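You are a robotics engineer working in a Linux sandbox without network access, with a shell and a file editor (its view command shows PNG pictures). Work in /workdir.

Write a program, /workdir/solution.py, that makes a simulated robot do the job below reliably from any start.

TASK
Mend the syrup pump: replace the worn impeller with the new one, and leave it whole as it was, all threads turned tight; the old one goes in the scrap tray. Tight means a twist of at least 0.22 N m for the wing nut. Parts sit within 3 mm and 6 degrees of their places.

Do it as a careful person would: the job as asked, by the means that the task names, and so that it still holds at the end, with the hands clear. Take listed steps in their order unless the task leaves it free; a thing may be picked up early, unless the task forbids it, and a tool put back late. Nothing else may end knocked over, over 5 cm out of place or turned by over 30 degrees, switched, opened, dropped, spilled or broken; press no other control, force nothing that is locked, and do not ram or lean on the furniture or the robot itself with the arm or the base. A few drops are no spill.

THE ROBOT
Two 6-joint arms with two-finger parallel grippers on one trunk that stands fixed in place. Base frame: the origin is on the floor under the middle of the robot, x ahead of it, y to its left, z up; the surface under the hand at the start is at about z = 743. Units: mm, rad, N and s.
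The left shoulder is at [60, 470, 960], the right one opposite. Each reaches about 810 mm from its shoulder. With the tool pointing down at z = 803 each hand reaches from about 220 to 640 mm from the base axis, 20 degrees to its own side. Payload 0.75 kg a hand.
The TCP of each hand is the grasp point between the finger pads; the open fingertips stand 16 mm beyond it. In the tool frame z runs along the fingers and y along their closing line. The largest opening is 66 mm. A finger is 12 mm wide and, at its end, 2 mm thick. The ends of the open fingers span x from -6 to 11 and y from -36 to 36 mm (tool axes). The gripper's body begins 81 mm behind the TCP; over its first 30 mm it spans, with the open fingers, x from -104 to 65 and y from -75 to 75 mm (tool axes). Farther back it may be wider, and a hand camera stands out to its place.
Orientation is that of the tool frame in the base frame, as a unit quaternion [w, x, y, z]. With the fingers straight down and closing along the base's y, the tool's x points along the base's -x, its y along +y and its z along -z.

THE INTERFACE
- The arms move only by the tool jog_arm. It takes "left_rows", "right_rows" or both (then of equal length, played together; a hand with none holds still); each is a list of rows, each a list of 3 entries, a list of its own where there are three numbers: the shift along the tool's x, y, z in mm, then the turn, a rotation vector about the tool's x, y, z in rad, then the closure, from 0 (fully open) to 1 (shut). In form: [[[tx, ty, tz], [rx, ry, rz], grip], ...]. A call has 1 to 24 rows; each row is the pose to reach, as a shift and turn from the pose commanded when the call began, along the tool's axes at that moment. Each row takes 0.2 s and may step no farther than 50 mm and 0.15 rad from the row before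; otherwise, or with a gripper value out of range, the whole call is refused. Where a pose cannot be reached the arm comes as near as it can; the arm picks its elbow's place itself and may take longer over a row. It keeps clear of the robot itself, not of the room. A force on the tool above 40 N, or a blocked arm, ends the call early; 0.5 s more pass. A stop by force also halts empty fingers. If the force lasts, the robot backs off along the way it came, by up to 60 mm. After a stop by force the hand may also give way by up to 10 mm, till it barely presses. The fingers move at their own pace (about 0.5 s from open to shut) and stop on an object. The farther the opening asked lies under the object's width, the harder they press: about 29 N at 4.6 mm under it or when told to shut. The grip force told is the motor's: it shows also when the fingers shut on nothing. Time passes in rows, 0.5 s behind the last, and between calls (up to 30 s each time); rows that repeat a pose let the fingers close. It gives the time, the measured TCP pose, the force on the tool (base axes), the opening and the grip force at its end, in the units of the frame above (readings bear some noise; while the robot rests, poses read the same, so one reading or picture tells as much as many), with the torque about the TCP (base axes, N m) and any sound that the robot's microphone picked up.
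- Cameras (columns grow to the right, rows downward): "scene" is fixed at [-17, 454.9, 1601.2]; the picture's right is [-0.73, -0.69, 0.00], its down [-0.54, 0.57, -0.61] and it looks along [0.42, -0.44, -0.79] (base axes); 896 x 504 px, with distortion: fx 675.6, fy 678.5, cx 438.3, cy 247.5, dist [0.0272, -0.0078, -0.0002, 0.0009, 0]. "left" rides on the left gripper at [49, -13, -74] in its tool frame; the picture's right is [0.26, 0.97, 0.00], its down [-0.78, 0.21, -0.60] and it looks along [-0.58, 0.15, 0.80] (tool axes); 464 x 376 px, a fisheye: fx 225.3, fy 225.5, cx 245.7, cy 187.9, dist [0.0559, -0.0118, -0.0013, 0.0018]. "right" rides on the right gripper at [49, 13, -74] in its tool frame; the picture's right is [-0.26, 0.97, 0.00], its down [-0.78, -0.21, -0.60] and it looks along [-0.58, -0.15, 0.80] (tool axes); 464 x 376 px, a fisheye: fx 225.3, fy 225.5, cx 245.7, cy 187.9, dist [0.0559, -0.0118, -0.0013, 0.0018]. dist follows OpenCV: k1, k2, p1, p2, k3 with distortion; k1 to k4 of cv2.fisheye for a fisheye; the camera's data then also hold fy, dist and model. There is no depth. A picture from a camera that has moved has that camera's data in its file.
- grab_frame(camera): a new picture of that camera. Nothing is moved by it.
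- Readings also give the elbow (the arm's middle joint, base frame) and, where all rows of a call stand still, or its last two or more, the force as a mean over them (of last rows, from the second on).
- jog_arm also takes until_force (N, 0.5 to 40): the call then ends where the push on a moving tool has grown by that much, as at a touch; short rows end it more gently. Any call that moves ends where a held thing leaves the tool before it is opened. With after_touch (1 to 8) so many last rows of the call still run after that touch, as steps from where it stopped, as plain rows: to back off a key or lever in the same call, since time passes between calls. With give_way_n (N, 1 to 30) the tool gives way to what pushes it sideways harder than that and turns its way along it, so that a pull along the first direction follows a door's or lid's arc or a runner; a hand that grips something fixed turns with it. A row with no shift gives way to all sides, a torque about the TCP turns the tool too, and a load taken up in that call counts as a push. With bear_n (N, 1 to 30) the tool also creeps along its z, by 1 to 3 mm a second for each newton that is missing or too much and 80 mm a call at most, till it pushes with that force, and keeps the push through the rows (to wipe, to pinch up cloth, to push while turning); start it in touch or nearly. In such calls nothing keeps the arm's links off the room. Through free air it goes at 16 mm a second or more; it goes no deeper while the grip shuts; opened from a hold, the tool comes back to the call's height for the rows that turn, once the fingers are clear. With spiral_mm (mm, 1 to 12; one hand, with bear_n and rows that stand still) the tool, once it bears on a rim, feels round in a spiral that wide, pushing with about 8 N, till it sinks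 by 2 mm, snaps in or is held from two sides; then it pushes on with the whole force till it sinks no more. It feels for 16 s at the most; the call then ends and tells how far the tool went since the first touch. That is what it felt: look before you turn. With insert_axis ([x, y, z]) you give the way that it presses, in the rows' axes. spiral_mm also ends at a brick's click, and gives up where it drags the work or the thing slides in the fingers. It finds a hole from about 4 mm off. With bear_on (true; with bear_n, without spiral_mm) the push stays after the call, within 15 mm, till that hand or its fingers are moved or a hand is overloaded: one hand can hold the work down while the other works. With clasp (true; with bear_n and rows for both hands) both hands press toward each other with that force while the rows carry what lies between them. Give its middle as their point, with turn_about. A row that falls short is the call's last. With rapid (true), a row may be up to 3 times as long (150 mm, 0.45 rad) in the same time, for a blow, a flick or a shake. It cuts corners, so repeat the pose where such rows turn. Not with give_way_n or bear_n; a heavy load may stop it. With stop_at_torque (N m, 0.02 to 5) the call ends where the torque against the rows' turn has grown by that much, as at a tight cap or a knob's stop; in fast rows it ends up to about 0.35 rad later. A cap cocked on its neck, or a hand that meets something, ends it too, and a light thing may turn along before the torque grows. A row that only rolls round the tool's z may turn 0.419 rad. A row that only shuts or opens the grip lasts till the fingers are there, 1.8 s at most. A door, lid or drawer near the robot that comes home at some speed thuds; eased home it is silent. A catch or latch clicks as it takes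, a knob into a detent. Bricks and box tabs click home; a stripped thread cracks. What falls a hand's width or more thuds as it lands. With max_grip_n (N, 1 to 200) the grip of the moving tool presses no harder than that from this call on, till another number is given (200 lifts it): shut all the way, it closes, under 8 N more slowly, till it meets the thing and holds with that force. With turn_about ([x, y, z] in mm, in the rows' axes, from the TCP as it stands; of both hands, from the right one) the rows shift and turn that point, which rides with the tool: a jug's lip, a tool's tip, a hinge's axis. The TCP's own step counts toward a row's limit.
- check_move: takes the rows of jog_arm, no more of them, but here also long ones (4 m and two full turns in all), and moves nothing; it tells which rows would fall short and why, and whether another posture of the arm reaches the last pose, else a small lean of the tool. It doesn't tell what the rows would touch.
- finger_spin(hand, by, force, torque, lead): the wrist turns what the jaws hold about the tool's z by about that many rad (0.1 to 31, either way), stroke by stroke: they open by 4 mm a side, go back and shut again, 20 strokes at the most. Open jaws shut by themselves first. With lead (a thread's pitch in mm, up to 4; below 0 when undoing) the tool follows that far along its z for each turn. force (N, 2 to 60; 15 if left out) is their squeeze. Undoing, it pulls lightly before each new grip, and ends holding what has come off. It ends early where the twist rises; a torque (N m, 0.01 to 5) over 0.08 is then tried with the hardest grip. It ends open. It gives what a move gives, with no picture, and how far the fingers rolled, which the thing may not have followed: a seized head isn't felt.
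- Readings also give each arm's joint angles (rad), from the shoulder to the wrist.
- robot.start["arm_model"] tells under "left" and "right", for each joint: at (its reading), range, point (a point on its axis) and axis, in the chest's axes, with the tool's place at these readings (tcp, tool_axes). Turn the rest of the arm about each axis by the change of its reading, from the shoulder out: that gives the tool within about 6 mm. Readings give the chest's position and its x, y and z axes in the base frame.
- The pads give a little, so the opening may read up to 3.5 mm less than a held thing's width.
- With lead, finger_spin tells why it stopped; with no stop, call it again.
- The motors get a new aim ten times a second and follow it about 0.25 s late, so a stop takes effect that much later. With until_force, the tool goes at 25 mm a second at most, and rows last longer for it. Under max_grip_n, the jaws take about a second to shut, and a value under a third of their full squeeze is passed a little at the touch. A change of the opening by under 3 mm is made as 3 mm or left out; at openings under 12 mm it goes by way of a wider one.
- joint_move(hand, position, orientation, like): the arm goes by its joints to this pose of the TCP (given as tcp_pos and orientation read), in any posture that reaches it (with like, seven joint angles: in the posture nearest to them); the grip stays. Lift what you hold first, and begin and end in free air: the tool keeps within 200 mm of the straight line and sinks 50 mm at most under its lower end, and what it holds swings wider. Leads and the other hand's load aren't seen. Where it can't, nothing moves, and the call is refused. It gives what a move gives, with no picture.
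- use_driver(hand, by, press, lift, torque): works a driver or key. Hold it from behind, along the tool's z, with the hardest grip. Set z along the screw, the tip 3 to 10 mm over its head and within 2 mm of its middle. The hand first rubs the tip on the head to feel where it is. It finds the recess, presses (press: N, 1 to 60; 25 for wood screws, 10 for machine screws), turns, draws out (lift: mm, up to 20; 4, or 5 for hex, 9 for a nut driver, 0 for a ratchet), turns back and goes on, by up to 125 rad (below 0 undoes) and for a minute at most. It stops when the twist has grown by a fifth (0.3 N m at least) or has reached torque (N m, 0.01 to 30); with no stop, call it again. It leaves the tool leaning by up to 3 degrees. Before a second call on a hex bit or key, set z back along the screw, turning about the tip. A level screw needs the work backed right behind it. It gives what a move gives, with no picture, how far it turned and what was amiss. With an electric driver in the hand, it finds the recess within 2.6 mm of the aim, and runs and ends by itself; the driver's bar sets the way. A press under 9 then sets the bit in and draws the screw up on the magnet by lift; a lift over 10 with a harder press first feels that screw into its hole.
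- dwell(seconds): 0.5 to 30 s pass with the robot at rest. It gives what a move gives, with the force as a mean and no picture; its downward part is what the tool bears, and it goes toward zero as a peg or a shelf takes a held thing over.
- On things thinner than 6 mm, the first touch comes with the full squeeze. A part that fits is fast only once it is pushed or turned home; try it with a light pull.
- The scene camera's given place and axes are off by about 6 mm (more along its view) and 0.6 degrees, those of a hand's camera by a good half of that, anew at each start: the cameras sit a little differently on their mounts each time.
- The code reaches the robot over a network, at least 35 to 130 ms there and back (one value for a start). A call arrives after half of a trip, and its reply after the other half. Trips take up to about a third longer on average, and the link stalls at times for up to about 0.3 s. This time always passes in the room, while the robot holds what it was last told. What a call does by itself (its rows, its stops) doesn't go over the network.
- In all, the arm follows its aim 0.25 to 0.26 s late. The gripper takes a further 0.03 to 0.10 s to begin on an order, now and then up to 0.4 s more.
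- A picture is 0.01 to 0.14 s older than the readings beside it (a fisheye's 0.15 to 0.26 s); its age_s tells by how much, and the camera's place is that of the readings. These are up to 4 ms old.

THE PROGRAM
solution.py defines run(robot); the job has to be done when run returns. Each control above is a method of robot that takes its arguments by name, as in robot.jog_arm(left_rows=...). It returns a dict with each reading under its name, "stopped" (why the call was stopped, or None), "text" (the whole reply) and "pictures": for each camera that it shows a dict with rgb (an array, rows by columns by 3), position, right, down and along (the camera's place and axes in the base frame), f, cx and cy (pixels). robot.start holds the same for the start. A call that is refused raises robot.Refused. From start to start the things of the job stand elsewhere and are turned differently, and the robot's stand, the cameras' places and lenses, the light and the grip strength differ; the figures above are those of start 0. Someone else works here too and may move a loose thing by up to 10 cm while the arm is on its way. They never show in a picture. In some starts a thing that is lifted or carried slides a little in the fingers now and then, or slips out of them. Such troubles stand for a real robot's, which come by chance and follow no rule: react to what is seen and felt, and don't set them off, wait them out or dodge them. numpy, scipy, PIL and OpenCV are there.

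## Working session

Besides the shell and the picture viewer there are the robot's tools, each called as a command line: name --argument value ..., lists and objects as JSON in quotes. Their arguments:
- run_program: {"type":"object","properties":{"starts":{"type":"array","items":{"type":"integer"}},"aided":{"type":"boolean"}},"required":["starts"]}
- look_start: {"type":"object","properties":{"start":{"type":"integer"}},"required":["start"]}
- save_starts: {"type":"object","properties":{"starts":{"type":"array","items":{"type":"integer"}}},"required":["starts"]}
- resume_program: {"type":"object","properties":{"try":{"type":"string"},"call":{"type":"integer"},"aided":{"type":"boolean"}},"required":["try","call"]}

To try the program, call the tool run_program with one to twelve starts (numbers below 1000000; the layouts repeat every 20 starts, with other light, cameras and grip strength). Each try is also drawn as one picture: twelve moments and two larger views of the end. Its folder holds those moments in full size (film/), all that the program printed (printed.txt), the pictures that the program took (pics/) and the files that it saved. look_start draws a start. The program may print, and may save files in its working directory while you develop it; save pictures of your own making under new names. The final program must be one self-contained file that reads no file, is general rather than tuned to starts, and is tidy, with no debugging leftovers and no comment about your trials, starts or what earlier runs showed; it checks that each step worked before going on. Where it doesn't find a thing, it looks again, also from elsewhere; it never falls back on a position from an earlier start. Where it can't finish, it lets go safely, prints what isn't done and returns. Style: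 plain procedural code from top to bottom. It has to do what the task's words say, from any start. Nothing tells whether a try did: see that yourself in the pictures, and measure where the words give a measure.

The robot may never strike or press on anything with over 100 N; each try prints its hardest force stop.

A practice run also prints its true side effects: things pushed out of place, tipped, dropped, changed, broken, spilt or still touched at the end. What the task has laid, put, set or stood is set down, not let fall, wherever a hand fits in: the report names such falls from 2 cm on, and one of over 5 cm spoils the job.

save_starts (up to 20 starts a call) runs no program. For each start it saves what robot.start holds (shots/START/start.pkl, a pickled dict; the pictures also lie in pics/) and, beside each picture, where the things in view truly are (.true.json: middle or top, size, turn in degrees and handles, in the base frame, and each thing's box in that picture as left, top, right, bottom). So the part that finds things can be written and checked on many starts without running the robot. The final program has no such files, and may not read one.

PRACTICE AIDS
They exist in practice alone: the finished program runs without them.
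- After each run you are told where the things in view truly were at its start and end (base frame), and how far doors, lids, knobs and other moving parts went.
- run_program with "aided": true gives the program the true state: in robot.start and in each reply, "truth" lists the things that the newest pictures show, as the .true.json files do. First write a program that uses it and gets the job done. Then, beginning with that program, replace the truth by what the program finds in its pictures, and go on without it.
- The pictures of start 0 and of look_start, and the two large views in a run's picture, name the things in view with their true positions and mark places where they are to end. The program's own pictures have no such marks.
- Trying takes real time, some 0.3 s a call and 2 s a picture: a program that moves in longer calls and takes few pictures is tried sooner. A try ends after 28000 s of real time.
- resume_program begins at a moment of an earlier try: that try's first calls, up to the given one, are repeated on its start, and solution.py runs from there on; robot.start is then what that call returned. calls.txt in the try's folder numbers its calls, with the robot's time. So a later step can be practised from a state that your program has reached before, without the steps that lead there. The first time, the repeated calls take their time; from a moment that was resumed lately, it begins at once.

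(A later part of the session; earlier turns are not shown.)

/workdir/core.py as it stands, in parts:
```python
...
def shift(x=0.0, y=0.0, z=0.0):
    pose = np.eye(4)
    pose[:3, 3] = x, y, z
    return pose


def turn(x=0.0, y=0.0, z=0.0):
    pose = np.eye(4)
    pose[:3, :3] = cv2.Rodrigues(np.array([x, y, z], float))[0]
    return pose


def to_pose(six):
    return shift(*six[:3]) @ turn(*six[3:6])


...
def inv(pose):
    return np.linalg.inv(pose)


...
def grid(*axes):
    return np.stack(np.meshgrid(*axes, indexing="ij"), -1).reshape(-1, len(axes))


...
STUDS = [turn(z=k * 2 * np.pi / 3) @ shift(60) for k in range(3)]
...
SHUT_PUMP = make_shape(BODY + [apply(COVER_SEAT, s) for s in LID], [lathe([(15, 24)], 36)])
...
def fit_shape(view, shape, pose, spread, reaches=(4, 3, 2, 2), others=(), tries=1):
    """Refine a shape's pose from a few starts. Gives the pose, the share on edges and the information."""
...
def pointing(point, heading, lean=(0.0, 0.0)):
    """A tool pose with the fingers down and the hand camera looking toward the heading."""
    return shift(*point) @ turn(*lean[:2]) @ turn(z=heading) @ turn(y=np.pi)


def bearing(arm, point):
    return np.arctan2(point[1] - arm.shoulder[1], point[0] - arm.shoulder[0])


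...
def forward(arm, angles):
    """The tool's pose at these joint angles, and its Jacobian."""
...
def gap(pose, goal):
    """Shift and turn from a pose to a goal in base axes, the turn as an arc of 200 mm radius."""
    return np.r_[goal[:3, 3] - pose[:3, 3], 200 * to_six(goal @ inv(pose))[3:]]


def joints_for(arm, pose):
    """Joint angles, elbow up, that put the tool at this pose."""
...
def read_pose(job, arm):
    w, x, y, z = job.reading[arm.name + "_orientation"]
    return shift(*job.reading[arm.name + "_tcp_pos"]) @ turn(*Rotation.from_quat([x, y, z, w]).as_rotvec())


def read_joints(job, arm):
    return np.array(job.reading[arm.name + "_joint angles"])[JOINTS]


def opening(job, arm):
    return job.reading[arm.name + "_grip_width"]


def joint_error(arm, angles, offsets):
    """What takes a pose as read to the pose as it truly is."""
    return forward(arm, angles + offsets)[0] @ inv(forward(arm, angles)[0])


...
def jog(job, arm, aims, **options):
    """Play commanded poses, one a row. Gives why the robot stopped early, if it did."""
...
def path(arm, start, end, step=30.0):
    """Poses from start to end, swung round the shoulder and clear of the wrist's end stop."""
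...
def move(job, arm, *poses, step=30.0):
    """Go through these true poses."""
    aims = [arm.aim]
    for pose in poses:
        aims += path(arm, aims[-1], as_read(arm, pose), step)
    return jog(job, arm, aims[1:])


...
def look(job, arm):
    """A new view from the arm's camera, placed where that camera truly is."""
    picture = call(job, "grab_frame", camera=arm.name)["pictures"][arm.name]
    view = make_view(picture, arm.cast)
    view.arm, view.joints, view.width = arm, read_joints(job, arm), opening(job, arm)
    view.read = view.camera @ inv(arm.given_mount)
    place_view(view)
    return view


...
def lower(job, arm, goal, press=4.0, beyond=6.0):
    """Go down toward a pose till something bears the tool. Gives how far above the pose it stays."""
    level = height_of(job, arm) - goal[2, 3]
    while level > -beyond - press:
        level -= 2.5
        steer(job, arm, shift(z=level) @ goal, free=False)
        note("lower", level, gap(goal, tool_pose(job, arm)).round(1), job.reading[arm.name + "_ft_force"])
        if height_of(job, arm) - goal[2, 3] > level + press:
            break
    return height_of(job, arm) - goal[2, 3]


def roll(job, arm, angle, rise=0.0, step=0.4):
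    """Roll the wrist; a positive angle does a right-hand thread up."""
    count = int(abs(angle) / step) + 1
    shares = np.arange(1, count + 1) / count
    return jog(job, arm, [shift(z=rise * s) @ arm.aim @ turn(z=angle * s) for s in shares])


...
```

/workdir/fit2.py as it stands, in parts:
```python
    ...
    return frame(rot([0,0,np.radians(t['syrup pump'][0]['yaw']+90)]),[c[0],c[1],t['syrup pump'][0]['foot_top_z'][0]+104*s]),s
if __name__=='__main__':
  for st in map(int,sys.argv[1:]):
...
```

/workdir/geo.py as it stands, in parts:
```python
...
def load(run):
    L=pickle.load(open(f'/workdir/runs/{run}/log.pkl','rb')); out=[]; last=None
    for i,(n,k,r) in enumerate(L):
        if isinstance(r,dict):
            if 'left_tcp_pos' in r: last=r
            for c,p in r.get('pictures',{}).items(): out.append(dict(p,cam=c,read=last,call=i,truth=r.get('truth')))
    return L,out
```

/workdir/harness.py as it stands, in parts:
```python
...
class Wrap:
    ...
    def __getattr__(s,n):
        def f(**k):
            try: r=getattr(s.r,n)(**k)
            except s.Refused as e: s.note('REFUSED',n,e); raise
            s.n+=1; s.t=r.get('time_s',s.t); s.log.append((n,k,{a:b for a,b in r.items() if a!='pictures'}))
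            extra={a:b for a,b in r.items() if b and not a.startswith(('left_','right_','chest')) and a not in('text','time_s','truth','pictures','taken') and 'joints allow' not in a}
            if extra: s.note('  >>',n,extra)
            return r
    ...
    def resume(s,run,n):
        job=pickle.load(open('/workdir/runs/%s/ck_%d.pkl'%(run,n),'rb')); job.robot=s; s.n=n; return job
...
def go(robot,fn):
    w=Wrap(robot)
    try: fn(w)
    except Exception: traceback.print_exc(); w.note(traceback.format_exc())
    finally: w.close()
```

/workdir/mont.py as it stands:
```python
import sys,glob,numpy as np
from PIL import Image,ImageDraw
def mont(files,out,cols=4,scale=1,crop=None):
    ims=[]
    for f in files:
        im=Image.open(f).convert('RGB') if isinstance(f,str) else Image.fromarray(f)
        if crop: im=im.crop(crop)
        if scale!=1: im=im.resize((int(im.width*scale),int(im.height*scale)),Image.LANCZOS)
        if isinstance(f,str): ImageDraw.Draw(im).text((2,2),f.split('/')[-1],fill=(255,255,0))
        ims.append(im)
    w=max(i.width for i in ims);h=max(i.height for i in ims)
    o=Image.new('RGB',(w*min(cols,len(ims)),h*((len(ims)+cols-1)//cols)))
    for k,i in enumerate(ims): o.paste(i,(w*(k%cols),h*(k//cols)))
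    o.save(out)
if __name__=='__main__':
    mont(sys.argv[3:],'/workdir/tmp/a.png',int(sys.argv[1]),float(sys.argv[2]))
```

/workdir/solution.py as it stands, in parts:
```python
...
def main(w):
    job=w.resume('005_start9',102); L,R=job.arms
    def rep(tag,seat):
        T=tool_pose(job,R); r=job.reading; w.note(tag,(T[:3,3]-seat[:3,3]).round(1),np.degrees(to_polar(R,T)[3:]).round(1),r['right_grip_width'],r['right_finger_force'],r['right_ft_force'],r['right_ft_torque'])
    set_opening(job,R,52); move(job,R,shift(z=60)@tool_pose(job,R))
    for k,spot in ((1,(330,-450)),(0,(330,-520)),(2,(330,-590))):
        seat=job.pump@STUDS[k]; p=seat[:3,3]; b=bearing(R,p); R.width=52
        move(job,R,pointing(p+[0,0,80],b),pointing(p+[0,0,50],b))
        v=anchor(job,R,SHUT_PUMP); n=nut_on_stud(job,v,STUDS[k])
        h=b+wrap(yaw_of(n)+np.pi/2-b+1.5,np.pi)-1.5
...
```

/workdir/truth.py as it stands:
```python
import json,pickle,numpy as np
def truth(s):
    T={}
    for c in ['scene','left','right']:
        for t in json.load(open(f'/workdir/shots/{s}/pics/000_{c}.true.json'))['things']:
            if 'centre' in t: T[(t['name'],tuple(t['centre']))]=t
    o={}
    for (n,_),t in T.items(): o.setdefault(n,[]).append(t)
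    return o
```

View /workdir/tmp/a.png

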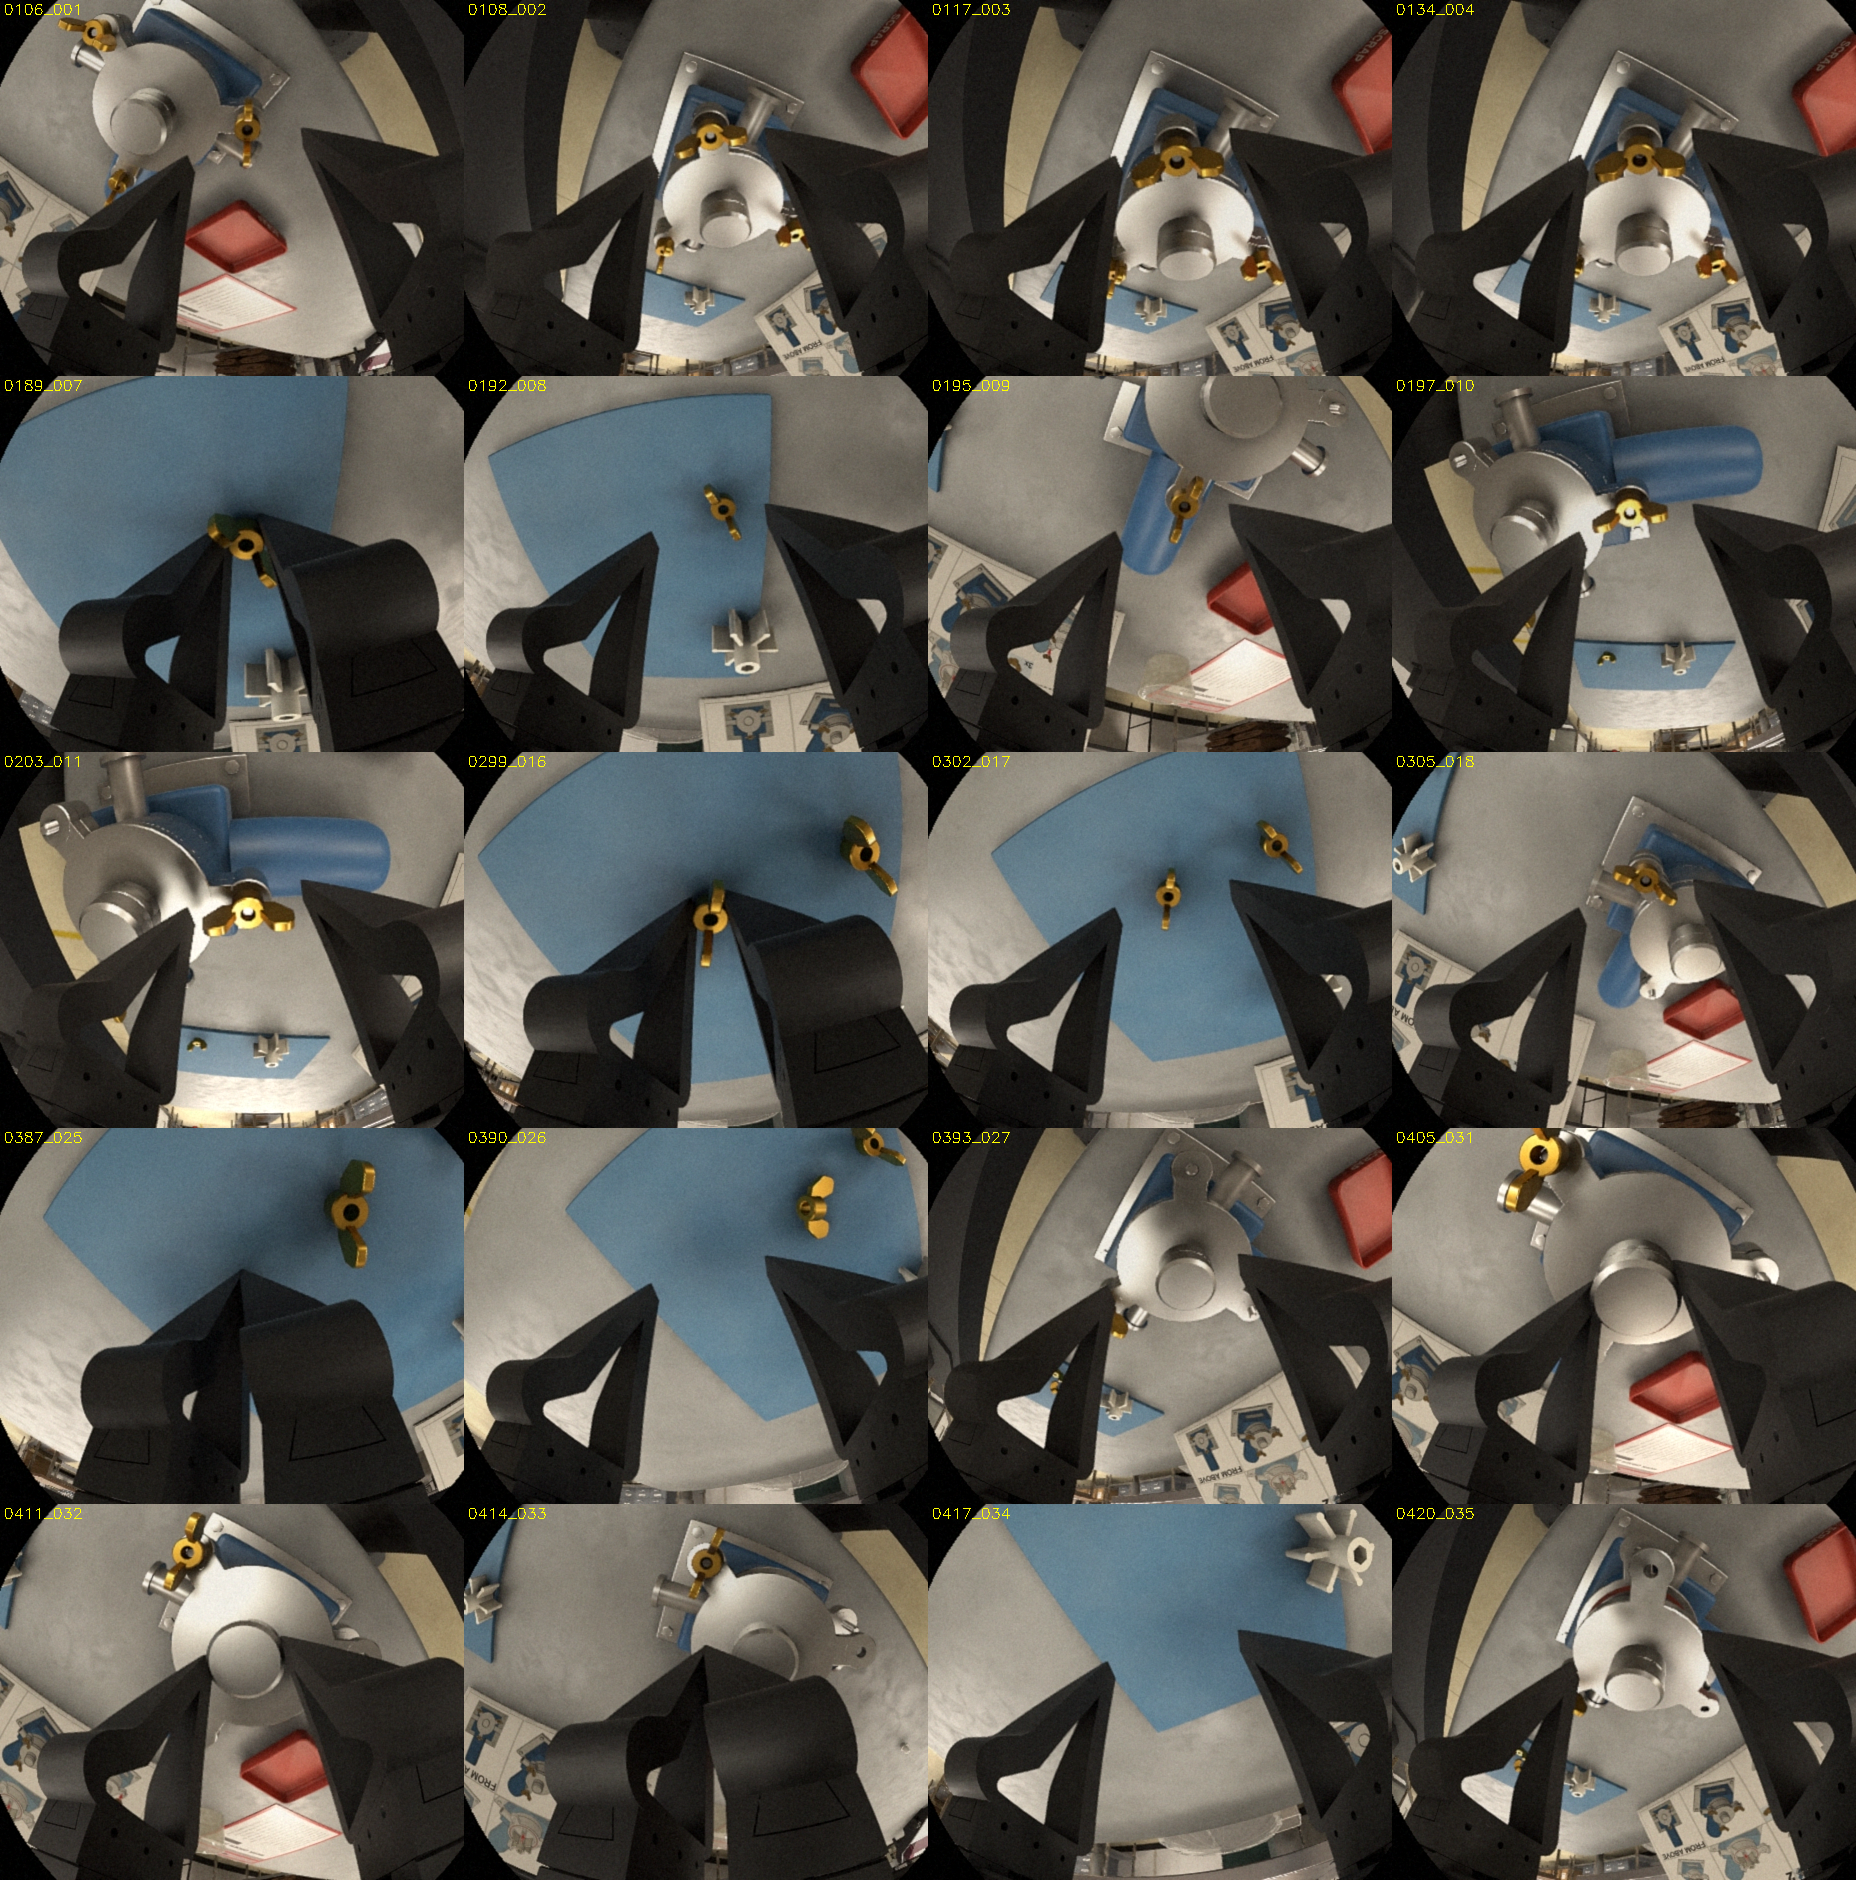

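```bash
cd /workdir && sed -i "s/and 'joints allow' not in a}/and 'joints allow' not in a and 'stops so far' not in a}/" harness.py && cat > servo.py <<'E'
from dbg import *
import matplotlib; matplotlib.use('Agg'); import matplotlib.pyplot as plt
def series(run,ckrun,ck,name='right'):
    job=pickle.load(open(f'runs/{ckrun}/ck_{ck}.pkl','rb')); arm=job.arms[name=='right']; aim=arm.aim; out=[]
    for n,k,r in pickle.load(open(f'runs/{run}/log.pkl','rb'))[1:]:
        if n=='grab_frame': continue
        job.reading=r
        if n!='jog_arm' or name+'_rows' not in k: aim=read_pose(job,arm); continue
        row=k[name+'_rows'][-1]; aim=aim@to_pose(np.r_[row[0],row[1]])
        if r['stopped']: aim=read_pose(job,arm); continue
        q=read_joints(job,arm); J=forward(arm,q)[1]; P=read_pose(job,arm)
        lead=np.linalg.solve(J,gap(P,aim)); W=np.r_[np.array(r[name+'_ft_force'])/1000,np.array(r[name+'_ft_torque'])/200]
        out.append(np.r_[q,lead,J.T@W,r['time_s'],r[name+'_grip_width'],r[name+'_ft_force']])
    return np.array(out)
if __name__=='__main__':
    D=series('006_start9','005_start9',102)
    fig,ax=plt.subplots(2,3,figsize=(15,9))
    for j in range(6):
        a=ax.flat[j]; dq=np.r_[0,np.diff(D[:,j])]
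        a.scatter(D[:,6+j]*1000,D[:,12+j],c=np.sign(dq.round(4)),cmap='coolwarm',s=10,edgecolors='k',linewidths=.2); a.set_title('j%d'%(j+1)); a.grid()
    plt.tight_layout(); plt.savefig('tmp/a.png',dpi=80)
E
python3 servo.py 2>&1 | tail -3
```

```text
    import matplotlib; matplotlib.use('Agg'); import matplotlib.pyplot as plt
    ^^^^^^^^^^^^^^^^^
ModuleNotFoundError: No module named 'matplotlib'
```

```bash
cd /workdir && cat > plot.py <<'E'
import numpy as np,cv2
def scat(x,y,c=None,title='',W=480,H=330,line=False):
    im=np.full((H,W,3),255,np.uint8); x=np.asarray(x,float); y=np.asarray(y,float)
    lo=np.array([x.min(),y.min()]); hi=np.array([x.max(),y.max()])+1e-9; P=lambda a,b:(int(40+(a-lo[0])/(hi[0]-lo[0])*(W-50)),int(H-20-(b-lo[1])/(hi[1]-lo[1])*(H-40)))
    for i in (0,1):
        st=10**np.floor(np.log10((hi[i]-lo[i])/3)); st*=1 if (hi[i]-lo[i])/st<9 else 2 if (hi[i]-lo[i])/st<18 else 5
        for t in np.arange(np.ceil(lo[i]/st),hi[i]/st)*st:
            a,b=(P(t,lo[1]),P(t,hi[1])) if i==0 else (P(lo[0],t),P(hi[0],t)); cv2.line(im,a,b,(215,215,215),1)
            cv2.putText(im,'%g'%round(t,6),(a[0]-8,H-5) if i==0 else (0,a[1]+4),0,.35,(0,0,0),1)
    for k,(a,b) in enumerate(zip(x,y)):
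        col=(90,90,90) if c is None or c[k]==0 else (220,0,0) if c[k]>0 else (0,0,220)
        cv2.circle(im,P(a,b),2,col,-1)
        if line and k: cv2.line(im,P(x[k-1],y[k-1]),P(a,b),col,1)
    cv2.putText(im,title,(45,14),0,.45,(0,0,0),1); return im
E
python3 - <<'E'
s=open('/workdir/servo.py').read()
s=s.replace("import matplotlib; matplotlib.use('Agg'); import matplotlib.pyplot as plt","from plot import scat")
s=s[:s.index("    fig,ax")]+"    mont([scat(D[:,6+j]*1000,D[:,12+j],np.sign(np.r_[0,np.diff(D[:,j])].round(4)),'j%d'%(j+1)) for j in range(6)],'tmp/a.png',3)\n"
open('/workdir/servo.py','w').write(s)
E
python3 servo.py 2>&1 | tail -3
```

```text
(no output)
```

View /workdir/tmp/a.png

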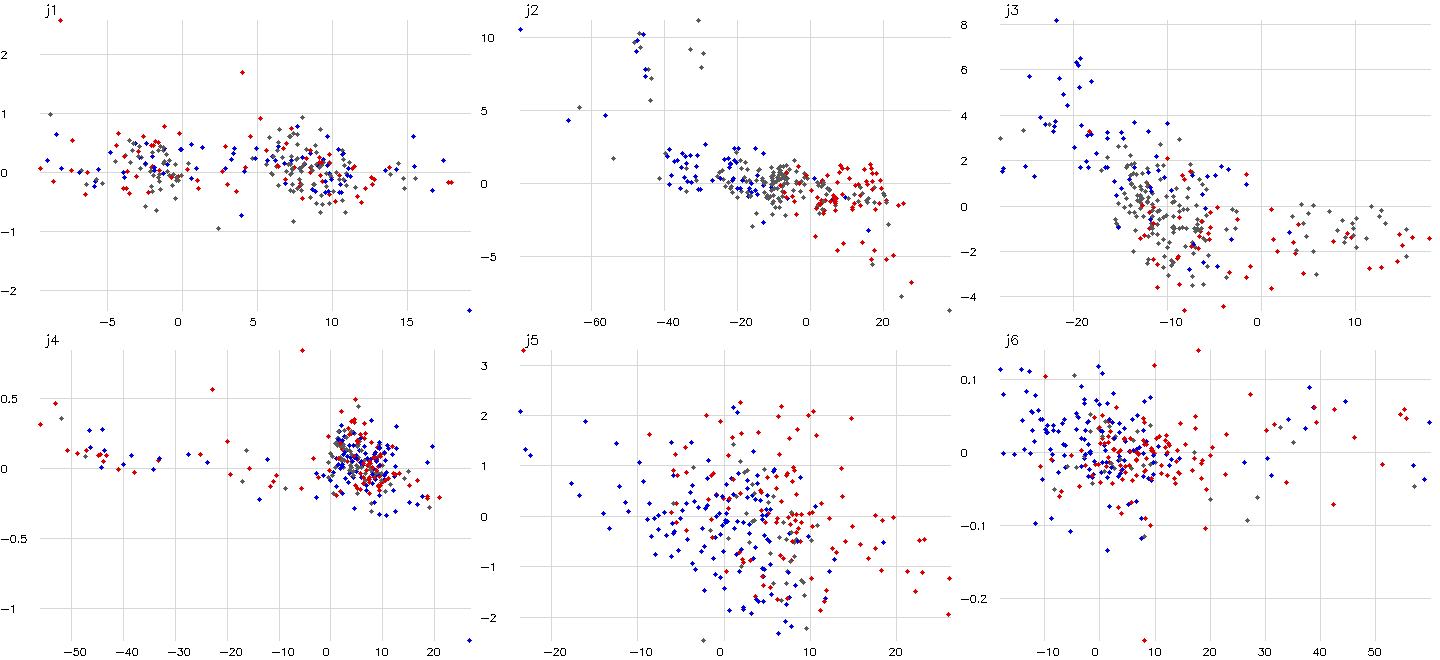

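```bash
cd /workdir && python3 - <<'E'
from servo import *
D=series('006_start9','005_start9',102)
mont([scat(D[:,18],D[:,6+j]*1000,np.sign(np.r_[0,np.diff(D[:,j])].round(4)),'lead j%d'%(j+1),W=750,H=250) for j in range(6)],'tmp/a.png',2)
for n,k,r in pickle.load(open('runs/006_start9/log.pkl','rb'))[1:]:
    if r.get('stopped'): print(r['time_s'],r['stopped'][:200])
for n,k,r in pickle.load(open('runs/005_start9/log.pkl','rb'))[1:]:
    if r.get('stopped') or n not in('jog_arm','grab_frame'): print(n,r['time_s'],str(r['stopped'])[:200])
L=pickle.load(open('runs/006_start9/log.pkl','rb'))
print([r['text'] for n,k,r in L if r.get('stopped')][0])
E
```

```text
261.9 stopped in row 2 (right hand): the held thing left the tool; the commanded pose is now the measured one
264.7 stopped in row 1 (right hand): the force on the tool passed its limit at 50 N (the readings are from after the stop); the commanded pose is now the measured one
487.6 stopped in row 2 (right hand): the held thing left the tool; the commanded pose is now the measured one
489.3 stopped in row 4 (right hand): the held thing left the tool; the commanded pose is now the measured one
510.7 stopped in row 1 (right hand): the force on the tool passed its limit at 51 N (the readings are from after the stop); the commanded pose is now the measured one
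541.0 stopped in row 5 (right hand): the force on the tool passed its limit at 40 N (the readings are from after the stop); the commanded pose is now the measured one
543.6 stopped in row 8 (right hand): the held thing left the tool; the commanded pose is now the measured one
finger_spin 72.3 the grip shut on nothing
finger_spin 97.4 the arm has no room for the strokes
time_s: 261.9
left_tcp_pos: [331.5, 530.3, 1046.0]
left_orientation: [-0.004, -0.003, 1.0, -0.011]
left_ft_force: [-0.9, -1.3, -0.6]
left_ft_torque: [0.07, -0.17, 0.01]
left_grip_width: 66.1
left_finger_force: 0.0
left_joint angles: [-0.23, -0.257, 0.0, 1.894, 0.017, 1.52, -0.229]
left_elbow: [42.0, 466.0, 1265.1]
right_tcp_pos: [332.1, -444.1, 763.8]
right_orientation: [0.005, -0.019, 1.0, 0.021]
right_ft_force: [0.7, -3.1, 7.9]
right_ft_torque: [-0.12, -0.04, -0.04]
right_grip_width: 13.6
right_finger_force: 32.6
right_joint angles: [0.065, 0.274, 0.0, 2.41, 0.098, 0.449, -0.063]
right_elbow: [198.2, -461.1, 1233.1]
right joints allow a turn about the tool's z of: [3.142, -2.967]
chest position: [-0.2, 0.1, 960.1]
chest axes: [[1.0, 0.0, 0.0002], [0.0, 1.0, -0.0001], [-0.0002, 0.0001, 1.0]]
stopped in row 2 (right hand): the held thing left the tool; the commanded pose is now the measured one
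```

View /workdir/tmp/a.png

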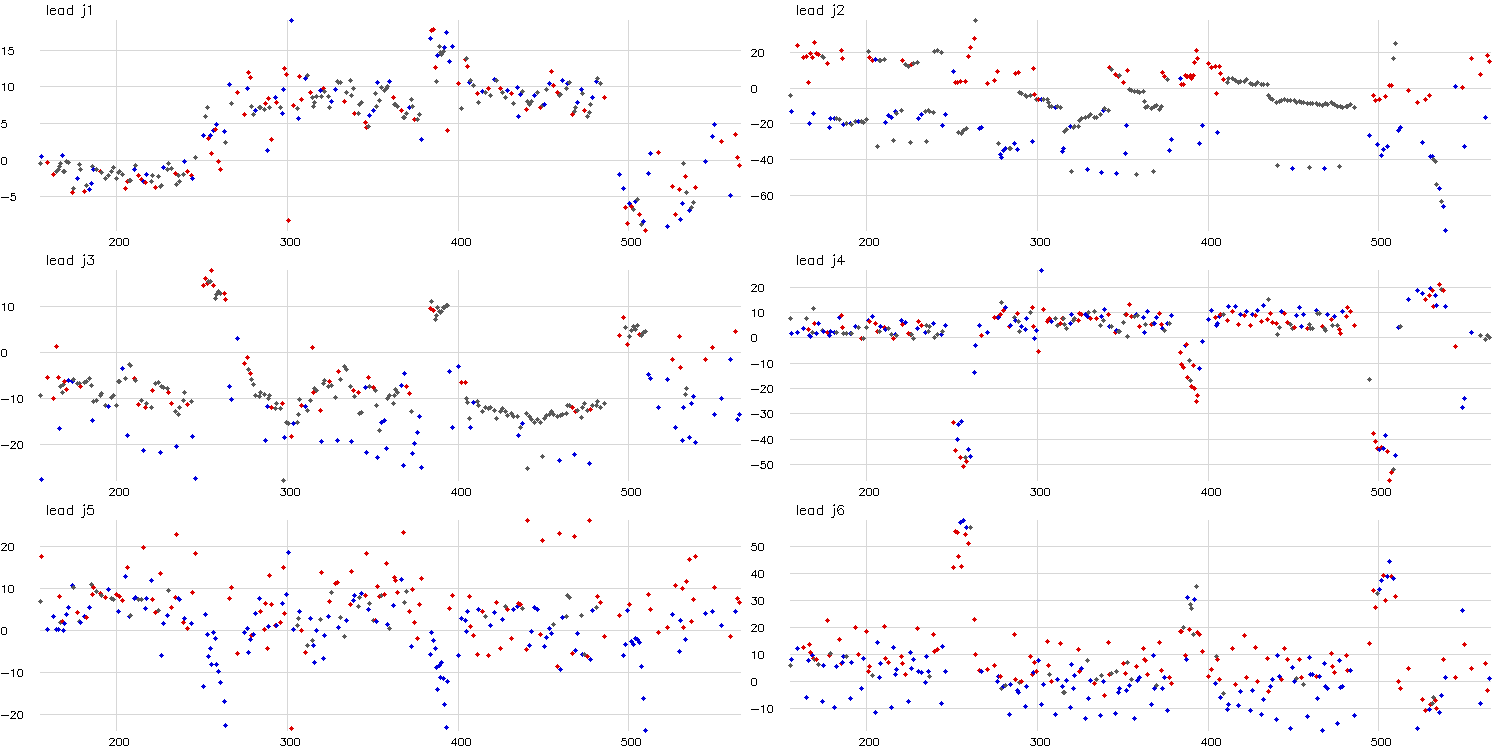

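```bash
cd /workdir && python3 - <<'E'
from servo import *
job=pickle.load(open('runs/005_start9/ck_102.pkl','rb')); arm=job.arms[1]; G=[];Q=[];aim=arm.aim;LD=[];T=[]
print(arm.model)
for n,k,r in pickle.load(open('runs/006_start9/log.pkl','rb'))[1:]:
    if n!='jog_arm': continue
    row=k['right_rows'][-1]; aim=aim@to_pose(np.r_[row[0],row[1]])
    job.reading=r; q=read_joints(job,arm); G.append(gap(forward(arm,q)[0],read_pose(job,arm))); Q.append(q); LD.append(joints_for(arm,aim)-q); T.append(r['time_s'])
G=np.array(G);Q=np.array(Q);LD=np.array(LD)*1000;T=np.array(T)
print(G[5:60].mean(0),G[5:60].std(0)); print(G.mean(0),G.std(0))
m=T<262
mont([scat(T[m],LD[m,j],np.sign(np.r_[0,np.diff(Q[m,j])].round(4)),'lead j%d'%(j+1),W=750,H=250) for j in range(6)],'tmp/a.png',2)
E
```

```text
{'at': [0.4585, -0.00524, 0.0, 1.58284, 0.00157, 1.5776, 0.4564], 'range': [[-3.05433, 3.05433], [-1.81514, 1.22173], [0.0, 0.0], [0.03491, 3.10669], [-3.05433, 3.05433], [-1.8326, 2.19911], [-3.05433, 3.05433]], 'point': [[60.0, -470.0, -48.0], [60.0, -470.0, 0.0], [60.0, -470.0, 0.0], [112.0, -444.3, 300.3], [291.3, -355.8, 299.0], [381.0, -311.6, 298.3], [379.6, -312.0, 193.6]], 'axis': [[0.0, 0.0, 1.0], [-0.4426, 0.8967, 0.0], [0.0, 0.0, 0.0], [-0.4426, 0.8967, 0.0], [0.8967, 0.4426, -0.0067], [-0.4426, 0.8967, 0.0016], [-0.0129, -0.0046, -0.9999]], 'slides': [False, False, False, False, False, False, False], 'tcp': [378.5, -312.5, 98.6], 'tool_axes': [[-0.9999, -0.0013, 0.0121], [-0.0014, 1.0, -0.0046], [-0.0121, -0.0046, -0.9999]]}
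[ 0.08  0.15 -0.19  0.03 -0.01  0.08] [0.25 0.36 0.38 0.26 0.23 0.19]
[ 0.13  0.12 -0.2  -0.01 -0.01  0.05] [0.27 0.29 0.33 0.25 0.22 0.25]
```

View /workdir/tmp/a.png

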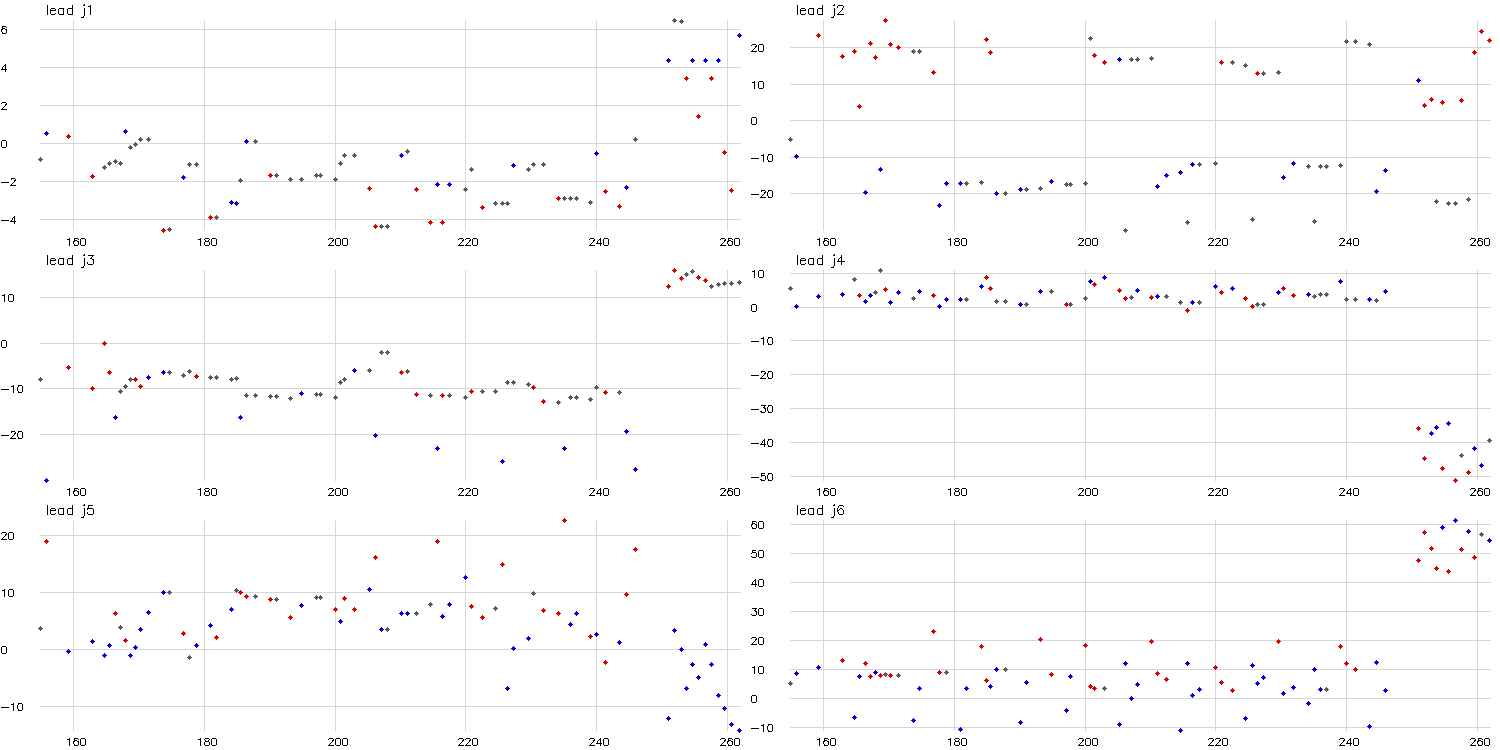

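```bash
cd /workdir && cat > solution.py <<'E'
import sys; sys.path.insert(0,'/workdir')
import harness,pickle
from core import *
def main(w):
    job=w.resume('004_start9',17); L,R=job.arms
    seat=job.pump@STUDS[1]; p=seat[:3,3]; b=bearing(R,p); out=[]
    move(job,R,pointing(p+[0,0,90],b-1.5),pointing(p+[0,0,60],b-1.5))
    def rec(tag):
        R.trim=np.eye(4); v=look(job,R); T=v.tool
        pose,share,info=fit_shape(v,SHUT_PUMP,job.pump,[3,3,3,.01,.01,.01],tries=3)
        out.append((tag,R.aim,read_pose(job,R),read_joints(job,R),v.read,T,job.pump@inv(pose)@T,share,job.reading['right_ft_force']))
    rec('0')
    for j,st,seq in ((0,.001,[1]*8+[-1]*12),(1,.003,[1]*2+[-1]*17),(2,.003,[1]*9+[-1]*12),(4,.003,[1]*6+[-1]*8),(3,.003,[1]*5+[-1]*7)):
        for s in seq:
            d=np.zeros(6); d[j]=st*s
            jog(job,R,[joint_error(R,joints_for(R,R.aim),d)@R.aim]); rec(j)
    for i in range(6):
        roll(job,R,.4); roll(job,R,-.4); rec(5)
    pickle.dump(out,open('out.pkl','wb'))
def run(robot): harness.go(robot,main)
E
```

```text
(no output)
```

resume_program --try "004_start9" --call 17

```text
start 9: the program ran to its end; ended at 119 s after 192 calls; force stops 0; side effects: none; picture: runs/007_start9/film.png
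truly, at the start (base frame, mm): syrup pump middle [389.0, -125.0, 796.0], turned -85.0 degrees; new impeller middle [457.0, -437.0, 770.0], turned 17.0 degrees; pump cover middle [354.0, -129.0, 854.0], turned -85.0 degrees; wing nut middle [401.0, -124.0, 857.0], turned -150.0 degrees; wing nut middle [304.0, -80.0, 857.0], turned 43.0 degrees; wing nut middle [314.0, -186.0, 857.0], turned 94.0 degrees; scrap tray top [488.0, 65.0, 743.0], turned -99.0 degrees; scrap tray middle [488.0, 65.0, 752.0], turned -99.0 degrees; drip insert middle [378.0, 310.0, 752.0], turned -86.0 degrees; spares board middle [406.0, -523.0, 743.0], turned -97.0 degrees; pump leaflet middle [744.0, -302.0, 878.0], turned -87.0 degrees
truly, at the end (base frame, mm): syrup pump middle [389.0, -125.0, 796.0], turned -85.0 degrees; new impeller middle [457.0, -437.0, 770.0], turned 17.0 degrees; pump cover middle [354.0, -129.0, 854.0], turned -85.0 degrees; wing nut middle [401.0, -124.0, 857.0], turned -150.0 degrees; wing nut middle [304.0, -80.0, 857.0], turned 43.0 degrees; scrap tray top [488.0, 65.0, 743.0], turned -99.0 degrees; scrap tray middle [488.0, 65.0, 752.0], turned -99.0 degrees; drip insert middle [378.0, 310.0, 752.0], turned -86.0 degrees
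```

```bash
cd /workdir && python3 - <<'E'
from servo import *
job=pickle.load(open('runs/004_start9/ck_17.pkl','rb')); R=job.arms[1]
O=pickle.load(open('runs/007_start9/out.pkl','rb'))
C=np.array([joints_for(R,o[1]) for o in O]); Q=np.array([joints_for(R,o[4]) for o in O]); V=np.array([joints_for(R,o[6])-R.offsets for o in O]); Qr=np.array([o[3] for o in O])
print((Q-Qr).std(0)*1000, np.mean([o[7] for o in O]))
ims=[]; n=np.arange(len(O))
for j in range(5):
    z=Q[0,j]; ims.append(scat(np.r_[n,n,n],1000*np.r_[C[:,j]-z,Q[:,j]-z,V[:,j]-z-(V-Q)[:,j].mean()],np.r_[0*n,0*n+1,0*n-1],'j%d grey cmd, red read, blue seen'%(j+1),W=750,H=300))
E_=np.array([gap(o[5],o[6]) for o in O]); print(E_.mean(0),E_.std(0))
ims.append(scat(np.r_[n,n,n],(E_[:,:3]-E_[:,:3].mean(0)).T.ravel(),np.r_[0*n,0*n+1,0*n-1],'seen-read x y z',W=750,H=300))
mont(ims,'tmp/a.png',2)
E
```

```text
[0.75 0.56 0.88 0.69 0.73 0.87] 0.5799946003776993
[-0.71  0.61 -1.3  -0.52 -0.05 -0.77] [0.24 0.25 0.32 0.25 0.23 0.89]
```

View /workdir/tmp/a.png

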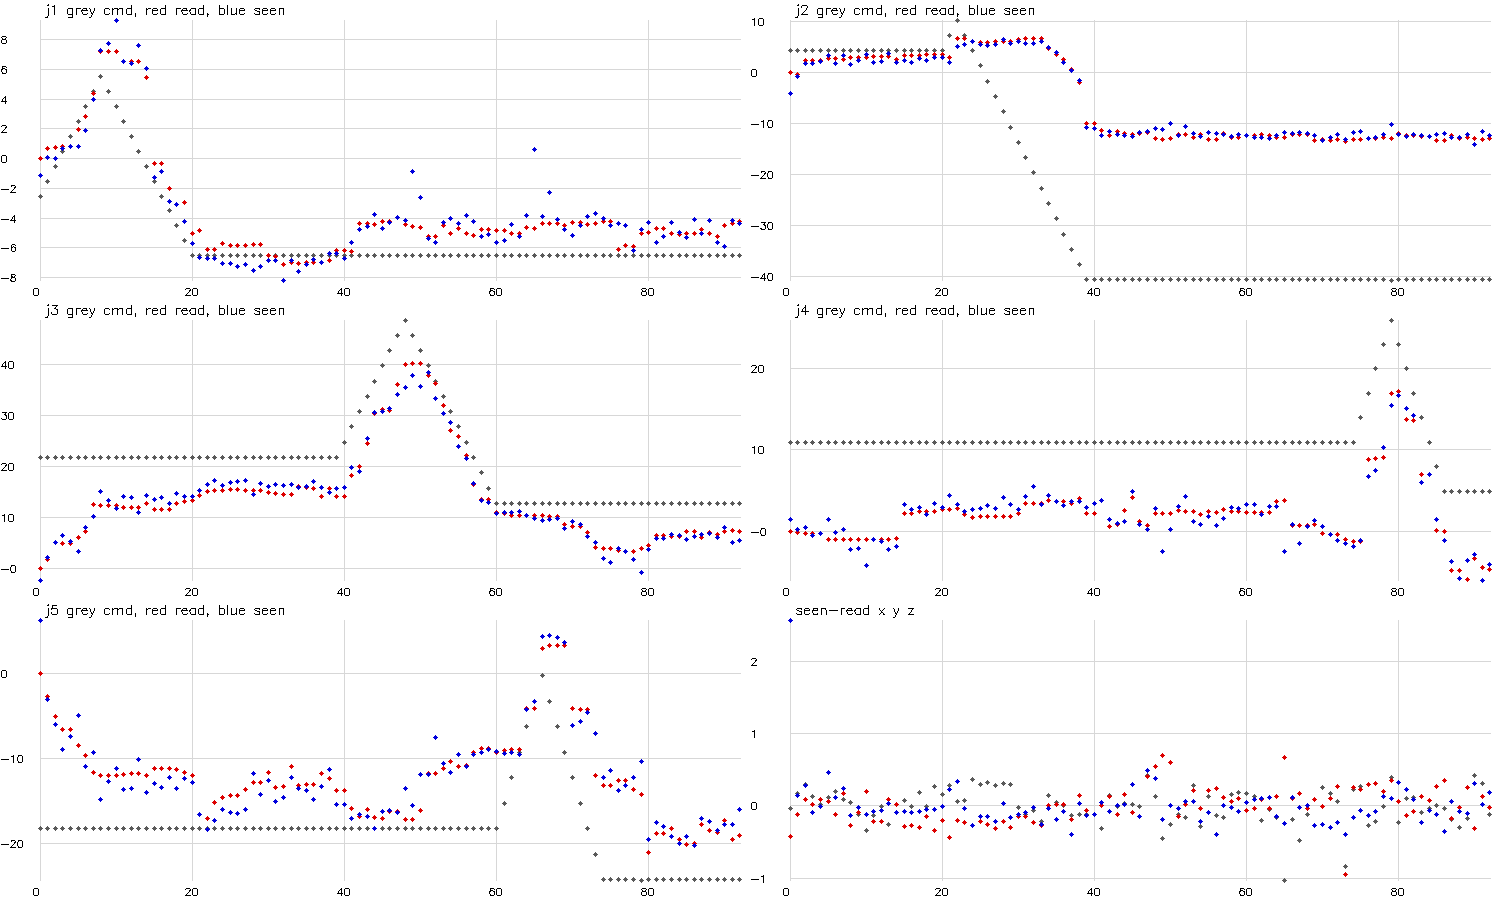

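```bash
cd /workdir && cat > solution.py <<'E'
import sys; sys.path.insert(0,'/workdir')
import harness,pickle
from core import *
def main(w):
    job=w.resume('004_start9',17); L,R=job.arms
    seat=job.pump@STUDS[1]; p=seat[:3,3]; b=bearing(R,p); out=[]
    move(job,R,pointing(p+[0,0,90],b-1.5),pointing(p+[0,0,60],b-1.5))
    A=R.aim; q=joints_for(R,A); rnd=np.random.default_rng(0)
    J=lambda o,a:joint_error(R,q,np.array(o)/1000)@a
    o1=np.array([6,-45,15,15,15,0]); o2=np.array([6,0,14,14,14,0])
    P=dict(P1=lambda a:[J(o1*s,a) for s in (1,1,.5,.2,0)],P2=lambda a:[J(o2*s,a) for s in (1,-1,.7,-.7,.4,-.4,.2,-.2,0)],P3=lambda a:[a],
           P4=lambda a:[shift(z=z)@a for z in (30,30,15,8,4,2,0)],P5=lambda a:[a@turn(z=z) for z in (.1,-.1,.1,-.1,0)],P6=lambda a:[J(o2*s,a) for s in (1,.5,0)])
    for name,f in P.items():
        e=[];l=[]
        for i in range(13):
            a=shift(*rnd.uniform(-1.2,1.2,2))@A; jog(job,R,f(a)); g=gap(a,read_pose(job,R))
            e.append(np.r_[turn(z=-b)[:3,:3]@g[:3]]); l.append(1000*(joints_for(R,a)-read_joints(job,R)))
        print(name,np.mean(e[1:],0).round(1),np.std(e[1:],0).round(2),np.mean(l[1:],0).round(1),np.std(l[1:],0).round(1))
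def run(robot): harness.go(robot,main)
E
```

```text
(no output)
```

resume_program --try "004_start9" --call 17

```text
start 9: the program ran to its end; ended at 150 s after 79 calls; force stops 0; side effects: none; picture: runs/008_start9/film.png
truly, at the start (base frame, mm): syrup pump middle [389.0, -125.0, 796.0], turned -85.0 degrees; new impeller middle [457.0, -437.0, 770.0], turned 17.0 degrees; pump cover middle [354.0, -129.0, 854.0], turned -85.0 degrees; wing nut middle [401.0, -124.0, 857.0], turned -150.0 degrees; wing nut middle [304.0, -80.0, 857.0], turned 43.0 degrees; wing nut middle [314.0, -186.0, 857.0], turned 94.0 degrees; scrap tray top [488.0, 65.0, 743.0], turned -99.0 degrees; scrap tray middle [488.0, 65.0, 752.0], turned -99.0 degrees; drip insert middle [378.0, 310.0, 752.0], turned -86.0 degrees; spares board middle [406.0, -523.0, 743.0], turned -97.0 degrees; pump leaflet middle [744.0, -302.0, 878.0], turned -87.0 degrees
truly, at the end (base frame, mm): syrup pump middle [389.0, -125.0, 796.0], turned -85.0 degrees; new impeller middle [457.0, -437.0, 770.0], turned 17.0 degrees; pump cover middle [354.0, -129.0, 854.0], turned -85.0 degrees; wing nut middle [401.0, -124.0, 857.0], turned -150.0 degrees; wing nut middle [304.0, -80.0, 857.0], turned 43.0 degrees; scrap tray top [488.0, 65.0, 743.0], turned -99.0 degrees; scrap tray middle [488.0, 65.0, 752.0], turned -99.0 degrees; drip insert middle [378.0, 310.0, 752.0], turned -86.0 degrees
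P1 [-1.3 -0.1  1.8] [0.63 0.31 0.74] [-2.3  6.8 -3.7  5.8 -2.9 -5.5] [0.9 1.7 2.2 1.5 1.2 1.4]
P2 [ 0.4 -1.5 -0.2] [0.82 0.38 0.84] [-0.4 -0.5  0.8  9.1 -0.1 -5.5] [1.4 1.1 2.4 2.2 0.9 1.7]
P3 [ 0.2 -2.4 -0.3] [0.83 0.44 0.09] [ 1.2 -0.9  1.9  8.8 -4.5 -2. ] [1.  2.5 4.1 0.  1.5 1.1]
P4 [ 2.4 -1.5  4.4] [0.5  0.44 0.89] [ -0.4   1.2  14.5   8.8 -11.2  -6.2] [1.1 2.  2.1 0.  1.3 1.1]
P5 [ 0.9 -1.3  0.1] [0.71 0.45 0.8 ] [-0.2 -1.6  3.6  8.2 -1.5  1.6] [0.8 1.8 3.  1.5 1.3 1.7]
P6 [-1.4 -0.3 -0.5] [0.75 0.37 0.82] [-1.7 -0.5  0.3  6.9 -8.  -4. ] [1.5 1.5 2.1 2.9 2.5 1.4]
```

```bash
cd /workdir && python3 - <<'E'
from servo import *
O=pickle.load(open('runs/007_start9/out.pkl','rb'))
A=np.array([gap(o[2],o[4]) for o in O]); B=np.array([gap(o[5],o[6]) for o in O]); B-=np.median(B,0)
print(A.std(0),B.std(0),(A+B).std(0))
for i in list(range(0,12))+list(range(84,93)): print(i,O[i][2][:3,3],O[i][4][:3,3],A[i,:3],B[i,:3],O[i][8])
E
```

```text
[0.16 0.15 0.17 0.16 0.17 0.2 ] [0.24 0.25 0.32 0.25 0.23 0.89] [0.24 0.24 0.25 0.29 0.29 0.78]
0 [303.  -77.5 915.2] [303.06 -77.79 914.48] [ 0.06 -0.29 -0.72] [-0.04 -0.42  2.62] [1.6, 2.0, 3.0]
1 [302.8 -77.2 914. ] [302.83 -77.6  914.18] [ 0.03 -0.4   0.18] [ 0.17 -0.12  0.18] [2.0, 1.8, 4.2]
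2 [302.3 -77.7 912. ] [302.48 -78.15 912.01] [ 0.18 -0.45  0.01] [0.29 0.08 0.33] [0.7, 0.6, 4.3]
3 [302.5 -77.5 911.9] [302.64 -77.86 912.  ] [ 0.14 -0.36  0.1 ] [ 0.12  0.01 -0.05] [-0.1, 0.9, 3.8]
4 [302.5 -77.5 911.9] [302.64 -77.86 912.  ] [ 0.14 -0.36  0.1 ] [0.02 0.09 0.03] [0.3, -0.1, 3.9]
5 [302.2 -77.4 911.6] [302.31 -77.65 911.53] [ 0.11 -0.25 -0.07] [0.12 0.06 0.51] [2.3, 1.9, 3.5]
6 [301.8 -77.2 911.4] [301.95 -77.52 911.24] [ 0.15 -0.32 -0.16] [ 0.2  -0.12  0.16] [1.5, 1.5, 3.2]
7 [300.6 -77.7 909.6] [300.67 -78.17 909.76] [ 0.07 -0.47  0.16] [0.09 0.17 0.29] [2.1, 2.8, 3.2]
8 [299.5 -77.1 909.7] [299.64 -77.37 909.66] [ 0.14 -0.27 -0.04] [ 0.05 -0.28 -0.08] [1.8, 2.3, 3.1]
9 [299.5 -77.1 909.7] [299.64 -77.37 909.66] [ 0.14 -0.27 -0.04] [-0.12 -0.1   0.02] [0.6, 1.8, 2.5]
10 [299.5 -77.1 909.7] [299.65 -77.38 909.66] [ 0.15 -0.28 -0.04] [-0.34  0.2  -0.07] [2.1, 1.5, 1.2]
11 [299.7 -77.3 909.7] [299.93 -77.49 909.66] [ 0.23 -0.19 -0.04] [-0.14 -0.22 -0.03] [0.0, 0.0, 2.5]
84 [305.2 -76.  918.5] [305.45 -76.19 918.7 ] [ 0.25 -0.19  0.2 ] [-0.04  0.08 -0.02] [6.5, 9.7, -0.3]
85 [306.  -76.5 918.2] [306.41 -77.   918.7 ] [ 0.41 -0.5   0.5 ] [ 0.    0.26 -0.07] [4.8, 7.6, -0.7]
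86 [306.  -76.6 918.2] [306.41 -77.   918.71] [ 0.41 -0.4   0.51] [-0.04  0.35 -0.31] [3.9, 7.2, -0.4]
87 [306.6 -77.3 918.5] [306.95 -77.57 918.53] [ 0.35 -0.27  0.03] [-0.19 -0.18  0.11] [5.1, 8.4, -0.2]
88 [306.7 -77.3 918.5] [307.01 -77.72 918.52] [ 0.31 -0.42  0.02] [-0.3  -0.02 -0.03] [5.5, 8.1, -1.0]
89 [306.8 -77.2 918.5] [307.34 -77.79 918.55] [ 0.54 -0.59  0.05] [-0.17  0.25 -0.06] [2.5, 3.7, -3.5]
90 [306.3 -77.3 918.5] [306.4  -77.71 918.47] [ 0.1  -0.41 -0.03] [ 0.42 -0.32  0.36] [3.8, 6.6, -1.1]
91 [306.6 -77.  918.5] [306.74 -77.42 918.49] [ 0.14 -0.42 -0.01] [0.31 0.14 0.07] [3.9, 5.3, -0.7]
92 [306.5 -77.1 918.5] [306.72 -77.48 918.52] [ 0.22 -0.38  0.02] [-0.12 -0.02  0.23] [4.6, 7.3, -0.5]
```

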